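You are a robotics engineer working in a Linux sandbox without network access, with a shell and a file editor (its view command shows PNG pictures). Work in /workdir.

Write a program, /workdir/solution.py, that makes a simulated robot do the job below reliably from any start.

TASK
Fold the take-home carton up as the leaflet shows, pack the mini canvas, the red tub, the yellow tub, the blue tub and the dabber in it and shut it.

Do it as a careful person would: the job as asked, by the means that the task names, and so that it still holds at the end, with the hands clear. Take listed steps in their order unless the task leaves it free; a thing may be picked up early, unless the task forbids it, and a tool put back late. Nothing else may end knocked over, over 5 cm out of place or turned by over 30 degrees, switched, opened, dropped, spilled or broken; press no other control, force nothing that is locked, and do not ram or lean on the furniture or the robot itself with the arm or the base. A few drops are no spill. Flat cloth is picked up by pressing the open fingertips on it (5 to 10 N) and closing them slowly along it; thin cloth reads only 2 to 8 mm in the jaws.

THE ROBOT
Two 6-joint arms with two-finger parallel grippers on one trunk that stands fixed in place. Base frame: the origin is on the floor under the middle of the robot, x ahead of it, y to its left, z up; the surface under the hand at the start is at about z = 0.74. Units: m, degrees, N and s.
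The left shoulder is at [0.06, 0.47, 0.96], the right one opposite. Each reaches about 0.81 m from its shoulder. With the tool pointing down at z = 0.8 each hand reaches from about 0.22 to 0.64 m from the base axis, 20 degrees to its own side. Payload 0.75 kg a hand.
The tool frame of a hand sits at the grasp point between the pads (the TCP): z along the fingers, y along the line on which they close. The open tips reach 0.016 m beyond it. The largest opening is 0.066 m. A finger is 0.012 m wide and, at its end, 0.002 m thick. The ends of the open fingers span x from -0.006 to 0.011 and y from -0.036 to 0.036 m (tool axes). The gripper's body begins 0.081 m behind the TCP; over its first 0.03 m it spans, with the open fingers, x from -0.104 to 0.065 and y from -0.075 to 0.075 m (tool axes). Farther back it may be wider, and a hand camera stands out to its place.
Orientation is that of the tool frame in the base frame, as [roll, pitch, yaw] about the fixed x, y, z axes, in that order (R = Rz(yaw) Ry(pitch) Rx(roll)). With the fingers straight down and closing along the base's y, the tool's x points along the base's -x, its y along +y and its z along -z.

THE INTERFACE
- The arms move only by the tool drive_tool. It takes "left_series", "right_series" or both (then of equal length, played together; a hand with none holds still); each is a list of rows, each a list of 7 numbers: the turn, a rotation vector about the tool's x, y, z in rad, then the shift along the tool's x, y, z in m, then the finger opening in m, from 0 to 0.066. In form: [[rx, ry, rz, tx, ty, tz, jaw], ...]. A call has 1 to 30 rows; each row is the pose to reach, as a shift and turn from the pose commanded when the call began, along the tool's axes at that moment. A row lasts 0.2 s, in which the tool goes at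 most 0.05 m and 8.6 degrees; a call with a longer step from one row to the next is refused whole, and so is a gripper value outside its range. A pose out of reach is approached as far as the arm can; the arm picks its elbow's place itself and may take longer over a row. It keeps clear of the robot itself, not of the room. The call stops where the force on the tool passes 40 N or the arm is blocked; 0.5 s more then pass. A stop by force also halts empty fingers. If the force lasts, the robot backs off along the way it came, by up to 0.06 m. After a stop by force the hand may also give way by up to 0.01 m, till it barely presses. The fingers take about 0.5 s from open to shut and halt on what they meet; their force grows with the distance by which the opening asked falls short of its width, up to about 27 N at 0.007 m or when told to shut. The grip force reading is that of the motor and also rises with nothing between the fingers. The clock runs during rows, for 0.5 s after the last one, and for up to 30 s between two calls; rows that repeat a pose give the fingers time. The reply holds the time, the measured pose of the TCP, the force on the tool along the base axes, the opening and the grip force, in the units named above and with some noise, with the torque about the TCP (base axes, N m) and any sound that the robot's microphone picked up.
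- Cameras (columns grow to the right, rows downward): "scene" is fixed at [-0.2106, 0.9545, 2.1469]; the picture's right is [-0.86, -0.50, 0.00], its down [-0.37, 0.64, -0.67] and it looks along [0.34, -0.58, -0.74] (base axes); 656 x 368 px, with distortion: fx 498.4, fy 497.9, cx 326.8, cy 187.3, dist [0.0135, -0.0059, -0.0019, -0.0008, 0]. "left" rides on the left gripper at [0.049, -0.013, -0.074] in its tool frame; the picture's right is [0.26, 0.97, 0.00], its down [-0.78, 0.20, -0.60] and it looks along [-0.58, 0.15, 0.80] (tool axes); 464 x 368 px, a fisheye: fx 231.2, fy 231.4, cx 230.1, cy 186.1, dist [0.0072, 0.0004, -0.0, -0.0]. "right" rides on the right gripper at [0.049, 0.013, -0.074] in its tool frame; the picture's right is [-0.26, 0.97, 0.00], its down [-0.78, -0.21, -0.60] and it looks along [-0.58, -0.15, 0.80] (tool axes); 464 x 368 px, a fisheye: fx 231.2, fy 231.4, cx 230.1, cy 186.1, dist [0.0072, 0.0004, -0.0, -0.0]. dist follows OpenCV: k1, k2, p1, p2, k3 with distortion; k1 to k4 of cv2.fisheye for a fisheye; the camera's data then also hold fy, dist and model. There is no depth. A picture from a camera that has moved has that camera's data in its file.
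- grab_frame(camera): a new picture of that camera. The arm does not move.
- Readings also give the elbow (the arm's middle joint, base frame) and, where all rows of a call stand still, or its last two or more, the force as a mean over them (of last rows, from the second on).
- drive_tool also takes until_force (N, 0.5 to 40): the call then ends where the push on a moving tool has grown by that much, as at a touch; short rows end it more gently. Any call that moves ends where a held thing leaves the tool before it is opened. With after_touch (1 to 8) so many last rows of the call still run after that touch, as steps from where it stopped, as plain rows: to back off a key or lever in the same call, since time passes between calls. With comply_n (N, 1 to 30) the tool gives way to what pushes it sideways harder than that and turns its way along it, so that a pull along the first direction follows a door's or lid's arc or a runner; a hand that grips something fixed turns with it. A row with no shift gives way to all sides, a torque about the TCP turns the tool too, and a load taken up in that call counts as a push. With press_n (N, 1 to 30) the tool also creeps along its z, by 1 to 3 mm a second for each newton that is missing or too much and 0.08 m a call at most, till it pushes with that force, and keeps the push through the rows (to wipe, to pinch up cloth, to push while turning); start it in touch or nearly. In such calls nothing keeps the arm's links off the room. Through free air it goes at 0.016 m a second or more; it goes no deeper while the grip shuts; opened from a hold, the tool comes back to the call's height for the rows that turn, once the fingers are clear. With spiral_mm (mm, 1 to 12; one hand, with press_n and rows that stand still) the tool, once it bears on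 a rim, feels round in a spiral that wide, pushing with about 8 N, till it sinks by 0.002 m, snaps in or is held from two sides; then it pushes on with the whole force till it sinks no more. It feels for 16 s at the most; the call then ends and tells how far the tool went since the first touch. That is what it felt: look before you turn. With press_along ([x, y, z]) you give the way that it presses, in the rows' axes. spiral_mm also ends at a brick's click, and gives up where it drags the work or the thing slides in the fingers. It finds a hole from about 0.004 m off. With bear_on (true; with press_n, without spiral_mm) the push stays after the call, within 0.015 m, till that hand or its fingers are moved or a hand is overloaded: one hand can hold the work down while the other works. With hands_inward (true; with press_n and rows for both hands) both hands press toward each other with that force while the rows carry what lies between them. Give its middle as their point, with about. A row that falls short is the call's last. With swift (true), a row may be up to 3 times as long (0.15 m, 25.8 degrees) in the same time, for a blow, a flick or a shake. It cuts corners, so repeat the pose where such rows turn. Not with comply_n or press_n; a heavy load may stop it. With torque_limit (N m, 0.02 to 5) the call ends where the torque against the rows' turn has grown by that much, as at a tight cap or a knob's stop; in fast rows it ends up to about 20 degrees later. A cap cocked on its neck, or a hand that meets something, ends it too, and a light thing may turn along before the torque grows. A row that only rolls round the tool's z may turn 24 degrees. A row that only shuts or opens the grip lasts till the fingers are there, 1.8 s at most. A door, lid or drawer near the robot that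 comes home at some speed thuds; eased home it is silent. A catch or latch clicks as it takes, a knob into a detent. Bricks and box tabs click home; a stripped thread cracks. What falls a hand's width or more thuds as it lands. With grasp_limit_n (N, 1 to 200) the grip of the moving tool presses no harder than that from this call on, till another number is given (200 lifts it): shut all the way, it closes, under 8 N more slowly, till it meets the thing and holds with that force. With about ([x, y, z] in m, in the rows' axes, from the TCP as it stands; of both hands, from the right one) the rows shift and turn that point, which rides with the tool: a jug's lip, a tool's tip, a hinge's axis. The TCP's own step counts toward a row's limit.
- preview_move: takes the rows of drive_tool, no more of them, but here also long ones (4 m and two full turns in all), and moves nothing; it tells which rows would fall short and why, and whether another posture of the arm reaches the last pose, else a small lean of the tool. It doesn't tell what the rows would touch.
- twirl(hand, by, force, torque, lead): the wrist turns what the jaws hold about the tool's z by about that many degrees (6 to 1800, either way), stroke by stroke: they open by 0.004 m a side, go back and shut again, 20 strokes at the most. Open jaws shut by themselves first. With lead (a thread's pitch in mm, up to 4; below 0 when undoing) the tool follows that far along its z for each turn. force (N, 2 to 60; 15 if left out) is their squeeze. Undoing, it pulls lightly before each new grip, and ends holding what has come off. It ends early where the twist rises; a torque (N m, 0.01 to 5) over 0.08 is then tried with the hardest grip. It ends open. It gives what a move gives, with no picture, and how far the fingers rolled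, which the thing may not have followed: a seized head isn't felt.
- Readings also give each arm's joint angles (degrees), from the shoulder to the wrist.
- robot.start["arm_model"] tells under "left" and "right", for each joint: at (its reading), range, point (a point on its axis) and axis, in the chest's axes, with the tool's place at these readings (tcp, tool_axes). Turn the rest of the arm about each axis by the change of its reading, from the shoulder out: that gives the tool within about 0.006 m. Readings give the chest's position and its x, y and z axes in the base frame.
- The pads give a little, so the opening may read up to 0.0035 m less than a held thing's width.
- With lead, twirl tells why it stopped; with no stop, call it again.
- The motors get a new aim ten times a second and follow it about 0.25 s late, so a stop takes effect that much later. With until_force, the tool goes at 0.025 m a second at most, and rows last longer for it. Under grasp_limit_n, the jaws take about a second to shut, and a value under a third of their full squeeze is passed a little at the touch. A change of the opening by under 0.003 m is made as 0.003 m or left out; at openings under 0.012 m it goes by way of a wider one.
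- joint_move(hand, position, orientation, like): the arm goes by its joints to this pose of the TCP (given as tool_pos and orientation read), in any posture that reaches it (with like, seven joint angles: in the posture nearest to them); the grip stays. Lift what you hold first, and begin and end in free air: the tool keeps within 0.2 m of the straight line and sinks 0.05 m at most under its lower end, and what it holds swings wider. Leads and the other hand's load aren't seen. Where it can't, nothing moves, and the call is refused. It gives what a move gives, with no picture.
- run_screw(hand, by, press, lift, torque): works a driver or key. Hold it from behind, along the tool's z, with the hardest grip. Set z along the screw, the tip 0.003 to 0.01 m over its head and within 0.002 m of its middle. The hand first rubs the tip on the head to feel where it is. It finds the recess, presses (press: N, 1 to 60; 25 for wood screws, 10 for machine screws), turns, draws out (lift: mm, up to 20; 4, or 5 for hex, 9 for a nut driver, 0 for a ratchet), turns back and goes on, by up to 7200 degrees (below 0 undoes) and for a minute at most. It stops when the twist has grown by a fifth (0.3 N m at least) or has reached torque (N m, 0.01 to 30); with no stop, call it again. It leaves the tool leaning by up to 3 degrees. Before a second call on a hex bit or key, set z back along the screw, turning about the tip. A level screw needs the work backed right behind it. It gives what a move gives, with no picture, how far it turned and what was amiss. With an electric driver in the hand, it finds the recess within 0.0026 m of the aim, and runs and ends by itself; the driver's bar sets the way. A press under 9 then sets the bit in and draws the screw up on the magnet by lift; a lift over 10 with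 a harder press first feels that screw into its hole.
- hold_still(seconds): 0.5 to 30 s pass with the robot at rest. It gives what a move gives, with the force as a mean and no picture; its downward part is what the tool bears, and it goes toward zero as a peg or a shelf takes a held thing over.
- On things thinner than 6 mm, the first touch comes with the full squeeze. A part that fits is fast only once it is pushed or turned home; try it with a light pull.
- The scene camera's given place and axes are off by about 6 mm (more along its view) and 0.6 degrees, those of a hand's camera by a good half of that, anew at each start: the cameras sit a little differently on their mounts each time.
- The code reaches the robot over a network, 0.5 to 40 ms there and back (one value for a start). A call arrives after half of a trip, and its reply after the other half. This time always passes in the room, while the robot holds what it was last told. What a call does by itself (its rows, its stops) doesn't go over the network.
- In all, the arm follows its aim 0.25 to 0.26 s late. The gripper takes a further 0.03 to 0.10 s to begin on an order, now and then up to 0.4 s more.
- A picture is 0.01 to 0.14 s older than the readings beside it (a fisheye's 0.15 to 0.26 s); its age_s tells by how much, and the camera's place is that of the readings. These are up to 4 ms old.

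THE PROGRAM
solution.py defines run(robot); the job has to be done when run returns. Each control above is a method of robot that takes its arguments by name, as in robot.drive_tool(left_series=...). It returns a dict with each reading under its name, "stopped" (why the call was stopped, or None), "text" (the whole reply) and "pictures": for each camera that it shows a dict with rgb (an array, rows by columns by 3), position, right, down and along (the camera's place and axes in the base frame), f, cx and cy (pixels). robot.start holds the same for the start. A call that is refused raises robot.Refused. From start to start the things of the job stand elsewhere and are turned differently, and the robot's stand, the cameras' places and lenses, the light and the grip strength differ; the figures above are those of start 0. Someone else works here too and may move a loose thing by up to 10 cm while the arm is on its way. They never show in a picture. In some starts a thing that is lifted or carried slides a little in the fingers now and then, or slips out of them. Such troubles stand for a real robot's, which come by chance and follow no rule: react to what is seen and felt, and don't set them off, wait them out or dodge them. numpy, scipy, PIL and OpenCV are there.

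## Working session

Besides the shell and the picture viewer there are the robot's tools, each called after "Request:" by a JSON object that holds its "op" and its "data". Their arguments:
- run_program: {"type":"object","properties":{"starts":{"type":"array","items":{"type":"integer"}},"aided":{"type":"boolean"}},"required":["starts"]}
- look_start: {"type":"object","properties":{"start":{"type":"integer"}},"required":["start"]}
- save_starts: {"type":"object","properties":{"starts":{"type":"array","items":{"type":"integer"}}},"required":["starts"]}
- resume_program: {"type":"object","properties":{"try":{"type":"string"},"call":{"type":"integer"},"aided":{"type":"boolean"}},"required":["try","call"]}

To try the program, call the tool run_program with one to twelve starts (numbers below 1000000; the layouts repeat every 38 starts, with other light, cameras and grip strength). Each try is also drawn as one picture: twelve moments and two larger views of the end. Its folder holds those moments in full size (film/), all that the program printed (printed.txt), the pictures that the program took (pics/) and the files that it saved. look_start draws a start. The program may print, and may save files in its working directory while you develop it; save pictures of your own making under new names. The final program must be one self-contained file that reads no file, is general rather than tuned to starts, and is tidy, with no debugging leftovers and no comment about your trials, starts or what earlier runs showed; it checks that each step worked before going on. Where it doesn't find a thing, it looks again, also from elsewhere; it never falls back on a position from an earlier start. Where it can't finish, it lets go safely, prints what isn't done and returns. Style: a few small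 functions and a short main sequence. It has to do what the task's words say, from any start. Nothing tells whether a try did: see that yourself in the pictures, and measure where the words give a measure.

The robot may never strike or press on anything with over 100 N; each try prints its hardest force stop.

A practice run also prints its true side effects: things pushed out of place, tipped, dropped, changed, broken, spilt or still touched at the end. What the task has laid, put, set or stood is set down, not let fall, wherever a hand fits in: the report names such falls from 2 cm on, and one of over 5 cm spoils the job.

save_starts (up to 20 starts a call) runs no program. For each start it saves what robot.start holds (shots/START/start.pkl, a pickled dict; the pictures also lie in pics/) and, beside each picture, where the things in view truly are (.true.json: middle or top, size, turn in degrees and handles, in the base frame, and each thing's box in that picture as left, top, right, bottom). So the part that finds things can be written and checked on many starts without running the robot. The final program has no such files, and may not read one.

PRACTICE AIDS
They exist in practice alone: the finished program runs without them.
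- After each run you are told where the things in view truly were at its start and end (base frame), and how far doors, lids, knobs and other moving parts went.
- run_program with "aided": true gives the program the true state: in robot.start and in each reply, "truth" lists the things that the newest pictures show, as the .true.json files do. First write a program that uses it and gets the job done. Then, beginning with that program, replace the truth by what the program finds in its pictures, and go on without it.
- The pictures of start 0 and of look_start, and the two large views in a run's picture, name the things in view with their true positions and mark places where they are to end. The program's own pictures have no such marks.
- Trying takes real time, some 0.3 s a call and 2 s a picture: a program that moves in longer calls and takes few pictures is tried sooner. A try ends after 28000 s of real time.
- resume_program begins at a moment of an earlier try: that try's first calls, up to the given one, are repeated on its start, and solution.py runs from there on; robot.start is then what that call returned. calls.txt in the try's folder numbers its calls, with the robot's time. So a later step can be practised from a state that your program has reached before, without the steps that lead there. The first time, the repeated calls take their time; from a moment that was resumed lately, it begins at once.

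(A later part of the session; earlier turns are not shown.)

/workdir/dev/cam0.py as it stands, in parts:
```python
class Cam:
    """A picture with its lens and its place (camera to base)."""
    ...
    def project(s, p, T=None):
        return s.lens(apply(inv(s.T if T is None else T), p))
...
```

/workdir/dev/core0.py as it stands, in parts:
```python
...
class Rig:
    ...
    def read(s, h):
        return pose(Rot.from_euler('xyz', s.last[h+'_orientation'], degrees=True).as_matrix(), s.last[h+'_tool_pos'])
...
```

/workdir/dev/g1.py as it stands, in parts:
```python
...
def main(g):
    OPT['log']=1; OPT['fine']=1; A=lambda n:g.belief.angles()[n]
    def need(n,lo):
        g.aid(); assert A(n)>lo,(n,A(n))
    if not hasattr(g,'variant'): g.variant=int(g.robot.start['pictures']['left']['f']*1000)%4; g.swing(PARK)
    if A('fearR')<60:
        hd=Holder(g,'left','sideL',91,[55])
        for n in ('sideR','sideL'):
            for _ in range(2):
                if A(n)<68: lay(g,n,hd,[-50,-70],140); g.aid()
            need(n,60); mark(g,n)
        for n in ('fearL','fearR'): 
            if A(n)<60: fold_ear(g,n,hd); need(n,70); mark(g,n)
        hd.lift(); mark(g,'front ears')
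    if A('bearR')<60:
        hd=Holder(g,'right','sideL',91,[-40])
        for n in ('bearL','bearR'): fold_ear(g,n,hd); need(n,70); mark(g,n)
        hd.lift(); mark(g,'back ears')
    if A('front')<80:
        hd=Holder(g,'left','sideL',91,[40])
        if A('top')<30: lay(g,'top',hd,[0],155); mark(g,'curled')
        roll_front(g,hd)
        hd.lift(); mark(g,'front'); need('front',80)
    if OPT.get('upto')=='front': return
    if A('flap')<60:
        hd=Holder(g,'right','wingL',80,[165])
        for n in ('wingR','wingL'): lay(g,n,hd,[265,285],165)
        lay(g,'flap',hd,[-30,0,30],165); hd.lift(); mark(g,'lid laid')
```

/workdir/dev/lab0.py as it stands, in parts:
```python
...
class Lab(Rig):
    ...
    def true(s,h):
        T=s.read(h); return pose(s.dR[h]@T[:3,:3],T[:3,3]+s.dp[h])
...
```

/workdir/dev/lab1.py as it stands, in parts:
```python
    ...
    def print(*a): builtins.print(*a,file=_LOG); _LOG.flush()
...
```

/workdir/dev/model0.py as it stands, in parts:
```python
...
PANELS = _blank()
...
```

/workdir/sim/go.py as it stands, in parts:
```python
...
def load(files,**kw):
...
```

Request:
{"op": "run_program", "data": {"starts": [8,11,15], "aided": true}}

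```text
start 8: the program ran to its end; ended at 135 s after 173 calls; force stops 1, the hardest at 40 N; side effects: none; picture: runs/027_start8/film.png
truly, at the start (base frame, m): take-home carton middle [0.376, -0.053, 0.741], turned -5.0 degrees; mini canvas middle [0.491, -0.358, 0.754], turned 94.0 degrees; take-home carton inside top [0.376, -0.051, 0.743], turned -5.0 degrees; red tub middle [0.341, 0.435, 0.756], turned -110.0 degrees; yellow tub middle [0.408, 0.411, 0.756], turned -70.0 degrees; blue tub middle [0.476, 0.386, 0.756], turned -30.0 degrees; dabber middle [0.606, -0.355, 0.754], turned -176.0 degrees; take-home carton front wall middle [0.366, -0.173, 0.741], turned to -0.0 degrees (shut 90.0, open 0.0); take-home carton wall top middle [0.364, -0.201, 0.741], turned to -0.0 degrees (shut 90.0, open 0.0); take-home carton left front ear middle [0.251, -0.165, 0.741], turned to -0.0 degrees (shut 90.0, open 0.0); take-home carton inner wall middle [0.362, -0.227, 0.741], turned to 0.0 degrees (shut 90.0, open 0.0); take-home carton left side middle [0.261, -0.043, 0.741], turned to -0.0 degrees (shut 90.0, open 0.0); take-home carton right front ear middle [0.481, -0.185, 0.741], turned to -0.0 degrees (shut 90.0, open 0.0); take-home carton right side middle [0.492, -0.063, 0.741], turned to 0.0 degrees (shut 90.0, open 0.0); take-home carton left lid wing middle [0.291, 0.194, 0.741], turned to 0.0 degrees (shut 90.0, open 0.0); take-home carton lid middle [0.396, 0.182, 0.741], turned to 0.0 degrees (shut 90.0, open 0.0)
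truly, at the end (base frame, m): take-home carton middle [0.378, -0.06, 0.742], turned -10.0 degrees; mini canvas middle [0.491, -0.358, 0.754], turned 94.0 degrees; take-home carton inside top [0.378, -0.058, 0.743], turned -10.0 degrees; red tub middle [0.341, 0.435, 0.756], turned -110.0 degrees; yellow tub middle [0.408, 0.411, 0.756], turned -70.0 degrees; blue tub middle [0.476, 0.386, 0.756], turned -30.0 degrees; dabber middle [0.606, -0.355, 0.754], turned -176.0 degrees; take-home carton left side middle [0.268, -0.041, 0.756], turned to 37.3 degrees (shut 90.0, open 0.0); take-home carton left front ear middle [0.248, -0.162, 0.756], turned to 0.1 degrees (shut 90.0, open 0.0); take-home carton back wall middle [0.398, 0.059, 0.741], turned to -0.0 degrees (shut 90.0, open 0.0); take-home carton front wall middle [0.357, -0.179, 0.742], turned to 0.1 degrees (shut 90.0, open 0.0); take-home carton right side middle [0.49, -0.079, 0.75], turned to 21.0 degrees (shut 90.0, open 0.0); take-home carton wall top middle [0.353, -0.206, 0.742], turned to -0.0 degrees (shut 90.0, open 0.0); take-home carton left back ear middle [0.289, 0.077, 0.756], turned to 0.1 degrees (shut 90.0, open 0.0); take-home carton inner wall middle [0.348, -0.233, 0.742], turned to -0.0 degrees (shut 90.0, open 0.0); take-home carton right back ear middle [0.51, 0.04, 0.75], turned to 0.1 degrees (shut 90.0, open 0.0)
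truly, parts that move: take-home carton front wall turns from 90 (shut) to 0 (open) degrees: -0 at the start, -0 to 0.1 on the way, 0.1 at the end; take-home carton wall top turns from 90 (shut) to 0 (open) degrees: -0 at the start, -0 to -0 on the way, -0 at the end; take-home carton left front ear turns from 90 (shut) to 0 (open) degrees: -0 at the start, -0 to 0.1 on the way, 0.1 at the end; take-home carton inner wall turns from 90 (shut) to 0 (open) degrees: 0 at the start, 0 to 0 on the way, -0 at the end; take-home carton left side turns from 90 (shut) to 0 (open) degrees: -0 at the start, -0 to 73.3 on the way, 37.3 at the end; take-home carton right front ear turns from 90 (shut) to 0 (open) degrees: -0 at the start, -0 to -0 on the way, 0 at the end; take-home carton right side turns from 90 (shut) to 0 (open) degrees: 0 at the start, 0 to 48.6 on the way, 21 at the end; take-home carton left lid wing turns from 90 (shut) to 0 (open) degrees: 0 at the start, 0 to 50.9 on the way, 25.8 at the end

start 11: the program ran to its end; ended at 224 s after 292 calls; force stops 10, the hardest at 56 N; side effects: none; picture: runs/027_start11/film.png
truly, at the start (base frame, m): take-home carton middle [0.391, -0.121, 0.741], turned 0.0 degrees; mini canvas middle [0.353, -0.409, 0.754], turned 57.0 degrees; take-home carton inside top [0.391, -0.119, 0.743], turned 0.0 degrees; red tub middle [0.39, 0.338, 0.756], turned -98.0 degrees; yellow tub middle [0.461, 0.328, 0.756], turned -58.0 degrees; blue tub middle [0.533, 0.318, 0.756], turned -18.0 degrees; dabber middle [0.446, -0.477, 0.754], turned 147.0 degrees; take-home carton left lid wing middle [0.284, 0.118, 0.741], turned to 0.0 degrees (shut 90.0, open 0.0); take-home carton lid middle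 [0.39, 0.115, 0.741], turned to 0.0 degrees (shut 90.0, open 0.0); take-home carton lid flap middle [0.389, 0.226, 0.741], turned to 0.0 degrees (shut 90.0, open 0.0); take-home carton left back ear middle [0.275, -0.001, 0.741], turned to 0.0 degrees (shut 90.0, open 0.0); take-home carton back wall middle [0.39, 0.0, 0.741], turned to -0.0 degrees (shut 90.0, open 0.0); take-home carton right lid wing middle [0.495, 0.119, 0.741], turned to 0.0 degrees (shut 90.0, open 0.0); take-home carton left side middle [0.276, -0.122, 0.741], turned to 0.0 degrees (shut 90.0, open 0.0); take-home carton left front ear middle [0.277, -0.244, 0.741], turned to -0.0 degrees (shut 90.0, open 0.0); take-home carton front wall middle [0.392, -0.242, 0.741], turned to -0.0 degrees (shut 90.0, open 0.0)
truly, at the end (base frame, m): take-home carton middle [0.359, -0.105, 0.742], turned -2.0 degrees; mini canvas middle [0.353, -0.409, 0.754], turned 57.0 degrees; take-home carton inside top [0.36, -0.103, 0.743], turned -2.0 degrees; red tub middle [0.39, 0.338, 0.756], turned -98.0 degrees; yellow tub middle [0.461, 0.328, 0.756], turned -58.0 degrees; blue tub middle [0.533, 0.318, 0.756], turned -18.0 degrees; dabber middle [0.446, -0.477, 0.754], turned 147.0 degrees; take-home carton front wall middle [0.356, -0.226, 0.742], turned to -0.0 degrees (shut 90.0, open 0.0); take-home carton wall top middle [0.355, -0.253, 0.742], turned to 0.0 degrees (shut 90.0, open 0.0); take-home carton inner wall middle [0.354, -0.28, 0.742], turned to 0.0 degrees (shut 90.0, open 0.0); take-home carton left front ear middle [0.24, -0.224, 0.742], turned to -0.0 degrees (shut 90.0, open 0.0); take-home carton left side middle [0.244, -0.101, 0.742], turned to 0.0 degrees (shut 90.0, open 0.0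); take-home carton right front ear middle [0.471, -0.231, 0.742], turned to 0.0 degrees (shut 90.0, open 0.0); take-home carton right side middle [0.475, -0.109, 0.742], turned to -0.0 degrees (shut 90.0, open 0.0); take-home carton right back ear middle [0.479, 0.011, 0.742], turned to 0.0 degrees (shut 90.0, open 0.0); take-home carton back wall middle [0.363, 0.016, 0.742], turned to -0.0 degrees (shut 90.0, open 0.0)
truly, parts that move: take-home carton left lid wing turns from 90 (shut) to 0 (open) degrees: 0 at the start, 0 to 0.2 on the way, 0.2 at the end; take-home carton lid turns from 90 (shut) to 0 (open) degrees: 0 at the start, 0 to 0.1 on the way, 0 at the end; take-home carton lid flap turns from 90 (shut) to 0 (open) degrees: 0 at the start, 0 to 15 on the way, 6.1 at the end; take-home carton left back ear turns from 90 (shut) to 0 (open) degrees: 0 at the start, 0 to 0 on the way, 0 at the end; take-home carton back wall turns from 90 (shut) to 0 (open) degrees: -0 at the start, -0.2 to -0 on the way, -0 at the end; take-home carton right lid wing turns from 90 (shut) to 0 (open) degrees: 0 at the start, 0 to 44.9 on the way, 18 at the end; take-home carton left side turns from 90 (shut) to 0 (open) degrees: 0 at the start, 0 to 0 on the way, 0 at the end; take-home carton left front ear turns from 90 (shut) to 0 (open) degrees: -0 at the start, -0 to -0 on the way, -0 at the end

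start 15: the program ran to its end; ended at 112 s after 142 calls; force stops 2, the hardest at 40 N; side effects: none; picture: runs/027_start15/film.png
truly, at the start (base frame, m): take-home carton middle [0.418, -0.075, 0.741], turned 2.0 degrees; mini canvas middle [0.511, -0.337, 0.754], turned -70.0 degrees; take-home carton inside top [0.418, -0.073, 0.743], turned 2.0 degrees; red tub middle [0.462, 0.522, 0.756], turned 165.0 degrees; yellow tub middle [0.444, 0.453, 0.756], turned -155.0 degrees; blue tub middle [0.426, 0.383, 0.756], turned -115.0 degrees; dabber middle [0.401, -0.372, 0.754], turned 20.0 degrees; take-home carton left side middle [0.303, -0.08, 0.741], turned to 0.0 degrees (shut 90.0, open 0.0); take-home carton left front ear middle [0.308, -0.202, 0.741], turned to -0.0 degrees (shut 90.0, open 0.0); take-home carton left back ear middle [0.298, 0.04, 0.741], turned to 0.0 degrees (shut 90.0, open 0.0); take-home carton front wall middle [0.423, -0.196, 0.741], turned to -0.0 degrees (shut 90.0, open 0.0); take-home carton back wall middle [0.413, 0.046, 0.741], turned to -0.0 degrees (shut 90.0, open 0.0); take-home carton wall top middle [0.424, -0.223, 0.741], turned to -0.0 degrees (shut 90.0, open 0.0); take-home carton inner wall middle [0.425, -0.25, 0.741], turned to 0.0 degrees (shut 90.0, open 0.0); take-home carton right side middle [0.534, -0.07, 0.741], turned to 0.0 degrees (shut 90.0, open 0.0); take-home carton lid flap middle [0.404, 0.272, 0.741], turned to 0.0 degrees (shut 90.0, open 0.0)
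truly, at the end (base frame, m): take-home carton middle [0.398, -0.075, 0.742], turned -3.0 degrees; mini canvas middle [0.511, -0.337, 0.754], turned -70.0 degrees; take-home carton inside top [0.398, -0.073, 0.743], turned -3.0 degrees; red tub middle [0.462, 0.522, 0.756], turned 165.0 degrees; yellow tub middle [0.444, 0.453, 0.756], turned -155.0 degrees; blue tub middle [0.426, 0.383, 0.756], turned -115.0 degrees; dabber middle [0.401, -0.372, 0.754], turned 20.0 degrees; take-home carton left side middle [0.284, -0.069, 0.751], turned to 22.7 degrees (shut 90.0, open 0.0); take-home carton left front ear middle [0.278, -0.191, 0.751], turned to 0.0 degrees (shut 90.0, open 0.0); take-home carton right side middle [0.513, -0.082, 0.742], turned to 0.1 degrees (shut 90.0, open 0.0); take-home carton front wall middle [0.391, -0.196, 0.742], turned to 0.0 degrees (shut 90.0, open 0.0); take-home carton back wall middle [0.405, 0.045, 0.741], turned to -0.0 degrees (shut 90.0, open 0.0); take-home carton wall top middle [0.39, -0.223, 0.742], turned to -0.0 degrees (shut 90.0, open 0.0); take-home carton inner wall middle [0.388, -0.25, 0.742], turned to -0.0 degrees (shut 90.0, open 0.0); take-home carton left back ear middle [0.291, 0.051, 0.751], turned to 0.0 degrees (shut 90.0, open 0.0); take-home carton right back ear middle [0.52, 0.038, 0.742], turned to 0.2 degrees (shut 90.0, open 0.0)
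truly, parts that move: take-home carton left side turns from 90 (shut) to 0 (open) degrees: 0 at the start, 0 to 52.5 on the way, 22.7 at the end; take-home carton left front ear turns from 90 (shut) to 0 (open) degrees: -0 at the start, -0 to -0 on the way, 0 at the end; take-home carton left back ear turns from 90 (shut) to 0 (open) degrees: 0 at the start, 0 to 0 on the way, 0 at the end; take-home carton front wall turns from 90 (shut) to 0 (open) degrees: -0 at the start, -0 to 0.1 on the way, 0 at the end; take-home carton back wall turns from 90 (shut) to 0 (open) degrees: -0 at the start, -0.1 to -0 on the way, -0 at the end; take-home carton wall top turns from 90 (shut) to 0 (open) degrees: -0 at the start, -0 to -0 on the way, -0 at the end; take-home carton inner wall turns from 90 (shut) to 0 (open) degrees: 0 at the start, 0 to 0 on the way, -0 at the end; take-home carton right side turns from 90 (shut) to 0 (open) degrees: 0 at the start, 0 to 6.9 on the way, 0.1 at the end
```

```bash
cd /workdir && for d in runs/027_*; do echo $d; grep -h -e RESULT -e Trace -e Error -e '!!' $d/log.txt | cut -c1-150 | uniq | sed 's/RESULT //; s/ yaw0//'; done
```

```text
runs/027_start11
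   !! stopped in row 4 (right hand): the force on the tool passed its limit at 40 N (the readings are from after the stop); the commanded pose is now 
flap from 0 C F12 tilt-3 sc15: touch 0.5/g6.0 up 0.0/g0.0 up 0.0/g0.1 up 0.0/g0.1 rest 0.0 [0.392, -0.121] 0.0
flap from 0 C F12 tilt-11 sc15: touch -0.0/g5.9 up 7.7/g6.0 up 0.1/g0.0 up 0.1/g0.1 rest 0.1 [0.39, -0.122] 0.0
flap from 0.1 C F12 tilt-11 sc15: touch -0.0/g7.6 up 4.9/g8.4 up 0.0/g0.2 up 0.0/g0.1 rest 0.0 [0.39, -0.123] 0.0
flap from 0 C F9 tilt-11 sc15: touch -0.0/g5.2 up 6.1/g5.4 up 15.0/g5.6 up 6.0/g0.1 rest 6.0 [0.389, -0.123] 0.0
   !! None ['left hand out of reach, approached as far as the arm can: row 8 (row 8: joint 2 at its end (1 is at the shoulder); short by 0.025 m and 1
   !! None ['left hand out of reach, approached as far as the arm can: row 4 (row 4: the arm would meet the other arm; short by 0.013 m and 2.0 degree
   !! stopped in row 4 (left hand): the force on the tool passed its limit at 40 N (the readings are from after the stop) (hand on the other arm); the
wingR from 0.1 C F12 tilt-11 sc-1: touch 8.3/g8.0 up 0.1/g0.1 up 0.1/g0.0 up 0.1/g0.1 rest 0.1 [0.395, -0.124] 1.0
   !! stopped in row 5 (left hand): the arm was blocked (arm near the other arm); the commanded pose is now the measured one ['stopped in row 5 (left 
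wingR from 0.1 C F12 tilt-11 sc2: touch 0.0/g8.3 up 11.5/g7.5 up 12.8/g7.9 up 0.1/g0.1 rest 0.1 [0.403, -0.125] 3.0
   !! stopped in row 5 (left hand): the arm was blocked (hand on something outside); the commanded pose is now the measured one ['stopped in row 5 (le
wingR from 0.1 C F12 tilt-11 sc2: touch 0.0/g7.3 up 4.0/g8.8 up 13.3/g9.4 up 44.9/g5.0 rest 18.0 [0.406, -0.122] 5.0
   !! stopped in row 7 (left hand): the arm was blocked (hand on the other arm); the commanded pose is now the measured one ['stopped in row 7 (left h
   !! None ['left hand out of reach, approached as far as the arm can: row 4 (row 4: the arm would meet the other arm; short by 0.026 m and 0.0 degree
wingL from 0.2 C F7 tilt-3 sc4: touch 0.2/g0.2 up 0.2/g0.1 up 0.2/g0.0 up 0.2/g0.1 rest 0.2 [0.374, -0.098] 9.0
wingL from 0.2 C F9 tilt-3 sc2: touch 0.2/g0.1 up 0.2/g0.1 up 0.2/g0.0 up 0.2/g0.0 rest 0.2 [0.376, -0.102] 8.0
   !! stopped in row 13 (left hand): the force on the tool passed its limit at 45 N (the readings are from after the stop) (hand on the other arm); th
   !! stopped in row 4 (left hand): the force on the tool passed its limit at 56 N (the readings are from after the stop) (hand on the other arm); the
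   !! stopped in row 4 (left hand): the force on the tool passed its limit at 51 N (the readings are from after the stop) (hand on the other arm); the
   !! stopped in row 4 (left hand): the force on the tool passed its limit at 54 N (the readings are from after the stop) (hand on the other arm); the
   !! stopped in row 5 (left hand): the force on the tool passed its limit at 47 N (the readings are from after the stop) (hand on the other arm); the
   !! stopped in row 5 (left hand): the force on the tool passed its limit at 50 N (the readings are from after the stop) (hand on the other arm); the
   !! stopped in row 5 (left hand): the force on the tool passed its limit at 51 N (the readings are from after the stop) (hand on the other arm); the
   !! None ["left hand out of reach, approached as far as the arm can: row 7 (row 7: the arm would meet the robot's body; short by 0.023 m and 3.0 deg
wingL from 0.2 C F9 tilt-11 sc-5: touch 0.2/g0.0 up 0.2/g0.1 up 0.2/g0.1 up 0.2/g0.2 rest 0.2 [0.363, -0.093] 10.0
   !! None ["left hand out of reach, approached as far as the arm can: row 1 (row 1: the arm would meet the robot's body; short by 0.029 m and 3.0 deg
   !! None ["left hand out of reach, approached as far as the arm can: row 1 (row 1: the arm would meet the robot's body; short by 0.005 m and 0.0 deg
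   !! None ["left hand out of reach, approached as far as the arm can: row 2 (row 2: the arm would meet the robot's body; short by 0.007 m and 0.0 deg
wingL from 0.2 C F7 tilt-11 sc-3: touch 0.2/g0.0 up 0.2/g0.1 up 0.2/g0.1 up 0.2/g0.2 rest 0.2 [0.386, -0.106] 8.0
   !! None ['left hand out of reach, approached as far as the arm can: row 3 (row 3: joint 2 at its end (1 is at the shoulder); short by 0.01 m and 1.
   !! None ['left hand out of reach, approached as far as the arm can: row 4 (row 4: joint 2 at its end (1 is at the shoulder); short by 0.012 m and 1
sideR from 0 C F9 tilt-3 sc14: touch -0.0/g0.8 up -0.0/g0.0 up -0.0/g0.1 up -0.0/g0.1 rest -0.0 [0.397, -0.124] 2.0
sideR from 0 C F9 tilt-11 sc10: touch -0.1/g0.1 up -0.1/g0.1 up -0.1/g0.0 up -0.1/g0.1 rest -0.1 [0.386, -0.118] 1.0
   !! None ['right hand out of reach, approached as far as the arm can: row 4 (row 4: the arm would meet the other arm; short by 0.008 m and 1.0 degre
sideR from 0 C F12 tilt-3 sc15: touch -0.1/g0.9 up -0.1/g0.1 up -0.1/g0.1 up -0.1/g0.1 rest -0.1 [0.372, -0.114] -1.0
sideR from 0 C F9 tilt-11 sc15: touch -0.0/g0.1 up -0.0/g0.0 up -0.0/g0.0 up -0.0/g0.1 rest -0.0 [0.359, -0.105] -2.0
   !! stopped in row 6 (right hand): the arm was blocked (hand on the other arm); the commanded pose is now the measured one ['right hand out of reach
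   !! None ['right hand out of reach, approached as far as the arm can: row 1 (row 1: the arm would meet the other arm; short by 0.031 m and 3.0 degre
   !! None ['right hand out of reach, approached as far as the arm can: row 1 (row 1: the arm would meet the other arm; short by 0.031 m and 4.0 degre
   !! None ['right hand out of reach, approached as far as the arm can: row 1 (row 1: the arm would meet the other arm; short by 0.005 m and 0.0 degre
sideL from 0 C F7 tilt-11 sc-2: touch 0.0/g0.0 up 0.0/g0.0 up 0.0/g0.0 up 0.0/g0.0 rest 0.0 [0.359, -0.105] -2.0
   !! None ['left hand out of reach, approached as far as the arm can: row 3 (row 3: the arm would meet the other arm; short by 0.034 m and 3.0 degree
sideL from 0 C F12 tilt-3 sc1: touch 0.0/g0.0 up 0.0/g0.1 up 0.0/g0.1 up 0.0/g0.0 rest 0.0 [0.359, -0.105] -2.0
sideL from 0 C F12 tilt-11 sc-4: touch 0.0/g0.0 up 0.0/g0.1 up 0.0/g0.1 up 0.0/g0.1 rest 0.0 [0.359, -0.105] -2.0
sideL from 0 C F7 tilt-11 sc-4: touch 0.0/g0.0 up 0.0/g0.0 up 0.0/g0.2 up 0.0/g0.1 rest 0.0 [0.359, -0.105] -2.0
runs/027_start15
   !! stopped in row 4 (right hand): the force on the tool passed its limit at 40 N (the readings are from after the stop); the commanded pose is now 
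flap from 0 C F12 tilt-11 sc15: touch 0.0/g4.9 up 8.5/g5.2 up 16.5/g4.4 up 7.9/g0.1 rest 7.9 [0.416, -0.076] 2.0
flap from 7.9 C F9 tilt-11 sc15: touch 7.7/g4.8 up 17.3/g4.3 up 27.7/g3.3 up 60.1/g1.6 rest 27.0 [0.415, -0.076] 2.0
wingR from 0.1 C F12 tilt-3 sc13: touch 0.0/g8.8 up 2.3/g9.1 up 9.1/g9.1 up 38.3/g6.3 rest 14.1 [0.418, -0.075] 4.0
   !! None ['right hand out of reach, approached as far as the arm can: row 4 (row 4: the arm would meet the other arm; short by 0.023 m and 2.0 degre
wingL from 0.1 C F12 tilt-11 sc8: touch 0.0/g8.3 up 2.7/g8.1 up 9.4/g7.6 up 45.7/g7.3 rest 21.9 [0.415, -0.076] 4.0
   !! stopped in row 5 (left hand): the force on the tool passed its limit at 40 N (the readings are from after the stop); the commanded pose is now t
   !! None ['right hand out of reach, approached as far as the arm can: row 2 (row 2: joint 2 at its end (1 is at the shoulder); short by 0.011 m and 
sideR from 0 C F9 tilt-11 sc-2: touch 0.0/g2.6 up 0.3/g0.0 up 0.3/g0.0 up 0.3/g0.0 rest 0.3 [0.414, -0.08] 2.0
sideR from 0.3 C F12 tilt-3 sc9: touch 0.0/g5.2 up 6.0/g5.3 up 0.1/g0.1 up 0.1/g0.1 rest 0.1 [0.407, -0.077] -1.0
sideR from 0.1 C F12 tilt-11 sc2: touch -0.0/g4.7 up 6.9/g6.0 up 0.4/g0.1 up 0.4/g0.0 rest 0.4 [0.402, -0.073] -4.0
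sideR from 0.4 C F7 tilt-11 sc7: touch -0.0/g1.6 up 0.1/g0.1 up 0.1/g0.2 up 0.1/g0.1 rest 0.1 [0.4, -0.072] -4.0
sideL from 0 C F7 tilt-3 sc13: touch -0.0/g6.4 up 10.9/g4.8 up 19.5/g5.2 up 52.5/g3.6 rest 22.7 [0.401, -0.074] -3.0
runs/027_start8
   !! stopped in row 4 (right hand): the force on the tool passed its limit at 40 N (the readings are from after the stop); the commanded pose is now 
flap from 0 C F12 tilt-11 sc15: touch 0.3/g5.3 up 8.9/g5.7 up 0.0/g0.1 up 0.0/g0.0 rest 0.0 [0.374, -0.053] -5.0
flap from 0 C F7 tilt-11 sc15: touch -0.0/g3.4 up 8.2/g3.7 up 16.1/g4.0 up 3.9/g0.1 rest 3.9 [0.374, -0.053] -5.0
flap from 3.9 C F7 tilt-3 sc15: touch 3.7/g4.1 up 10.6/g3.5 up 21.9/g3.6 up 54.4/g2.0 rest 23.8 [0.374, -0.053] -5.0
wingR from 0.1 C F7 tilt-11 sc11: touch 0.1/g5.4 up 5.6/g6.1 up 11.4/g7.7 up 9.8/g0.0 rest 9.8 [0.376, -0.051] -4.0
wingR from 9.8 C F9 tilt-3 sc12: touch 9.8/g6.6 up 16.4/g5.6 up 27.8/g6.8 up 54.7/g4.0 rest 24.5 [0.377, -0.051] -4.0
wingL from 0.1 C F12 tilt-3 sc13: touch -0.0/g9.4 up 2.3/g8.7 up 11.0/g7.5 up 50.9/g7.0 rest 25.8 [0.377, -0.051] -4.0
sideR from 0 C F9 tilt-3 sc14: touch 0.0/g3.4 up 0.5/g5.6 up 8.8/g6.6 up 0.0/g0.0 rest 0.0 [0.383, -0.06] -5.0
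sideR from 0 C F7 tilt-3 sc15: touch 0.0/g3.9 up 5.0/g6.2 up 10.6/g5.5 up 0.0/g0.0 rest 0.0 [0.381, -0.062] -7.0
sideR from 0 C F9 tilt-3 sc15: touch 0.1/g6.2 up 5.3/g6.1 up 9.0/g5.9 up 6.3/g0.0 rest 6.3 [0.38, -0.062] -9.0
sideR from 6.3 C F9 tilt-11 sc14: touch 7.1/g5.3 up 11.9/g5.8 up 22.2/g6.0 up 48.6/g4.1 rest 21.1 [0.379, -0.063] -10.0
   !! None ["right hand out of reach, approached as far as the arm can: row 1 (row 1: the arm would meet the robot's body; short by 0.004 m and 1.0 de
sideL from 0 C F12 tilt-3 sc6: touch 0.4/g6.9 up 7.7/g7.7 up 17.1/g7.7 up 73.3/g3.2 rest 37.4 [0.379, -0.063] -9.0
```

```bash
cd /workdir && python3 - <<'EOF'
import json,glob,numpy as np
for n in (0,2):
    seen={}
    for f in sorted(glob.glob(f'shots/{n}/pics/*.true.json')):
        d=json.load(open(f)); d=d if isinstance(d,list) else d.get('things',d)
        for t in d:
            if 'carton ' not in t['name']: seen[t['name']]={k:v for k,v in t.items() if k!='name'}
    for k,v in seen.items(): print(n,k,str(v)[:200])
EOF
cat scratch/lib.py | head -40
```

```text
0 take-home carton {'centre': [0.484, -0.184, 0.741], 'size': [0.183, 0.193, 0.003], 'yaw': 19.0, 'tilt': 0, 'foot_top_z': [0.74, 0.743], 'box': [293, 152, 348, 191]}
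0 mini canvas {'centre': [0.512, -0.541, 0.754], 'size': [0.07, 0.05, 0.016], 'yaw': -134.0, 'tilt': 0, 'foot_top_z': [0.746, 0.762], 'box': [350, 109, 369, 122]}
0 red tub {'centre': [0.449, 0.401, 0.756], 'size': [0.036, 0.036, 0.02], 'yaw': -155.0, 'tilt': 0, 'foot_top_z': [0.746, 0.766], 'box': [232, 281, 243, 294]}
0 yellow tub {'centre': [0.479, 0.336, 0.756], 'size': [0.036, 0.036, 0.02], 'yaw': -115.0, 'tilt': 0, 'foot_top_z': [0.746, 0.766], 'box': [236, 262, 248, 274]}
0 blue tub {'centre': [0.51, 0.27, 0.756], 'size': [0.036, 0.036, 0.02], 'yaw': -75.0, 'tilt': 0, 'foot_top_z': [0.746, 0.766], 'box': [241, 244, 252, 256]}
0 dabber {'centre': [0.433, -0.458, 0.754], 'size': [0.09, 0.017, 0.017], 'yaw': -44.0, 'tilt': 0, 'foot_top_z': [0.746, 0.763], 'box': [362, 125, 372, 141]}
2 take-home carton {'centre': [0.442, -0.051, 0.741], 'size': [0.183, 0.193, 0.003], 'yaw': -16.0, 'tilt': 0, 'foot_top_z': [0.74, 0.743], 'box': [300, 155, 376, 208]}
2 mini canvas {'centre': [0.51, -0.366, 0.754], 'size': [0.07, 0.05, 0.016], 'yaw': 70.0, 'tilt': 0, 'foot_top_z': [0.746, 0.762]}
2 red tub {'centre': [0.523, 0.503, 0.756], 'size': [0.036, 0.036, 0.02], 'yaw': 144.0, 'tilt': 0, 'foot_top_z': [0.746, 0.766], 'box': [233, 318, 250, 337]}
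2 yellow tub {'centre': [0.481, 0.445, 0.756], 'size': [0.036, 0.036, 0.02], 'yaw': -176.0, 'tilt': 0, 'foot_top_z': [0.746, 0.766], 'box': [262, 299, 278, 318]}
2 blue tub {'centre': [0.438, 0.387, 0.756], 'size': [0.036, 0.036, 0.02], 'yaw': -136.0, 'tilt': 0, 'foot_top_z': [0.746, 0.766], 'box': [288, 283, 303, 300]}
2 dabber {'centre': [0.617, -0.409, 0.754], 'size': [0.09, 0.017, 0.017], 'yaw': 160.0, 'tilt': 0, 'foot_top_z': [0.746, 0.763], 'box': [315, 111, 330, 119]}
import sys,os
_d='/workdir/dev/'
for f in ('core0','cam0','model0','kin0','track0'): exec(open(_d+f+'.py').read())
np.set_printoptions(suppress=True,linewidth=200,precision=4)
NICE={'left side':'sideL','right side':'sideR','left front ear':'fearL','right front ear':'fearR','left back ear':'bearL','right back ear':'bearR','front wall':'front','wall top':'top','inner wall':'inner','back wall':'back','lid':'lid','lid flap':'flap','left lid wing':'wingL','right lid wing':'wingR'}
def overlay(pic,dbg,sc=1.5,tag=''):
    uv,n,kind,hid,tot,r=dbg; im=cv2.resize(pic['rgb'][:,:,::-1],None,fx=sc,fy=sc,interpolation=cv2.INTER_CUBIC)
    for p,k,h,t in zip(uv,kind,hid,tot):
        if not h: cv2.circle(im,tuple(np.round(((p+.5)*sc-.5)*8).astype(int).tolist()),9,[(0,200,0),(255,160,0),(0,200,255),(255,0,255)][k] if t>.2 else (0,0,255),-1,cv2.LINE_AA,3)
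    im=cv2.rotate(im,cv2.ROTATE_180); cv2.putText(im,tag,(4,14),0,0.5,(0,255,255),1); return im
def sheet(ims,cols,fn='/workdir/scratch/a.png'):
    ims=list(ims)
    while len(ims)%cols: ims.append(ims[0]*0)
    cv2.imwrite(fn,np.vstack([np.hstack(ims[i:i+cols]) for i in range(0,len(ims),cols)]))
```

```bash
cd /workdir && cat > scratch/lay.py <<'EOF'
import sys,pickle,json,glob
for f in ('geo1','cam0','model0'): exec(open('/workdir/dev/'+f+'.py').read())
ims=[]; r=.0035
for n in map(int,sys.argv[1:]):
    c=Cam(pickle.load(open(f'/workdir/shots/{n}/start.pkl','rb'))['pictures']['scene'])
    xs=np.arange(.8,.15,-r); ys=np.arange(.68,-.68,-r); P=np.stack([*np.meshgrid(xs,ys,indexing='ij'),np.full((len(xs),len(ys)),.742)],-1)
    uv=c.project(P).astype(np.float32); im=cv2.remap(c.rgb,uv[...,0],uv[...,1],cv2.INTER_CUBIC)[...,::-1].copy()
    for _,_,_,o in PANELS.values():
        p=o+[.39,-.07]; cv2.polylines(im,[np.c_[(.68-p[:,1])/r,(.8-p[:,0])/r].round().astype(np.int32)],True,(0,0,255),1)
    cv2.putText(im,str(n),(3,14),0,.5,(0,255,255),2); ims.append(im)
cv2.imwrite('/workdir/scratch/a.png',np.vstack([np.hstack(ims[i:i+4]) for i in range(0,len(ims),4)]))
EOF
python3 scratch/lay.py $(seq 0 19)
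```

```text
(no output)
```

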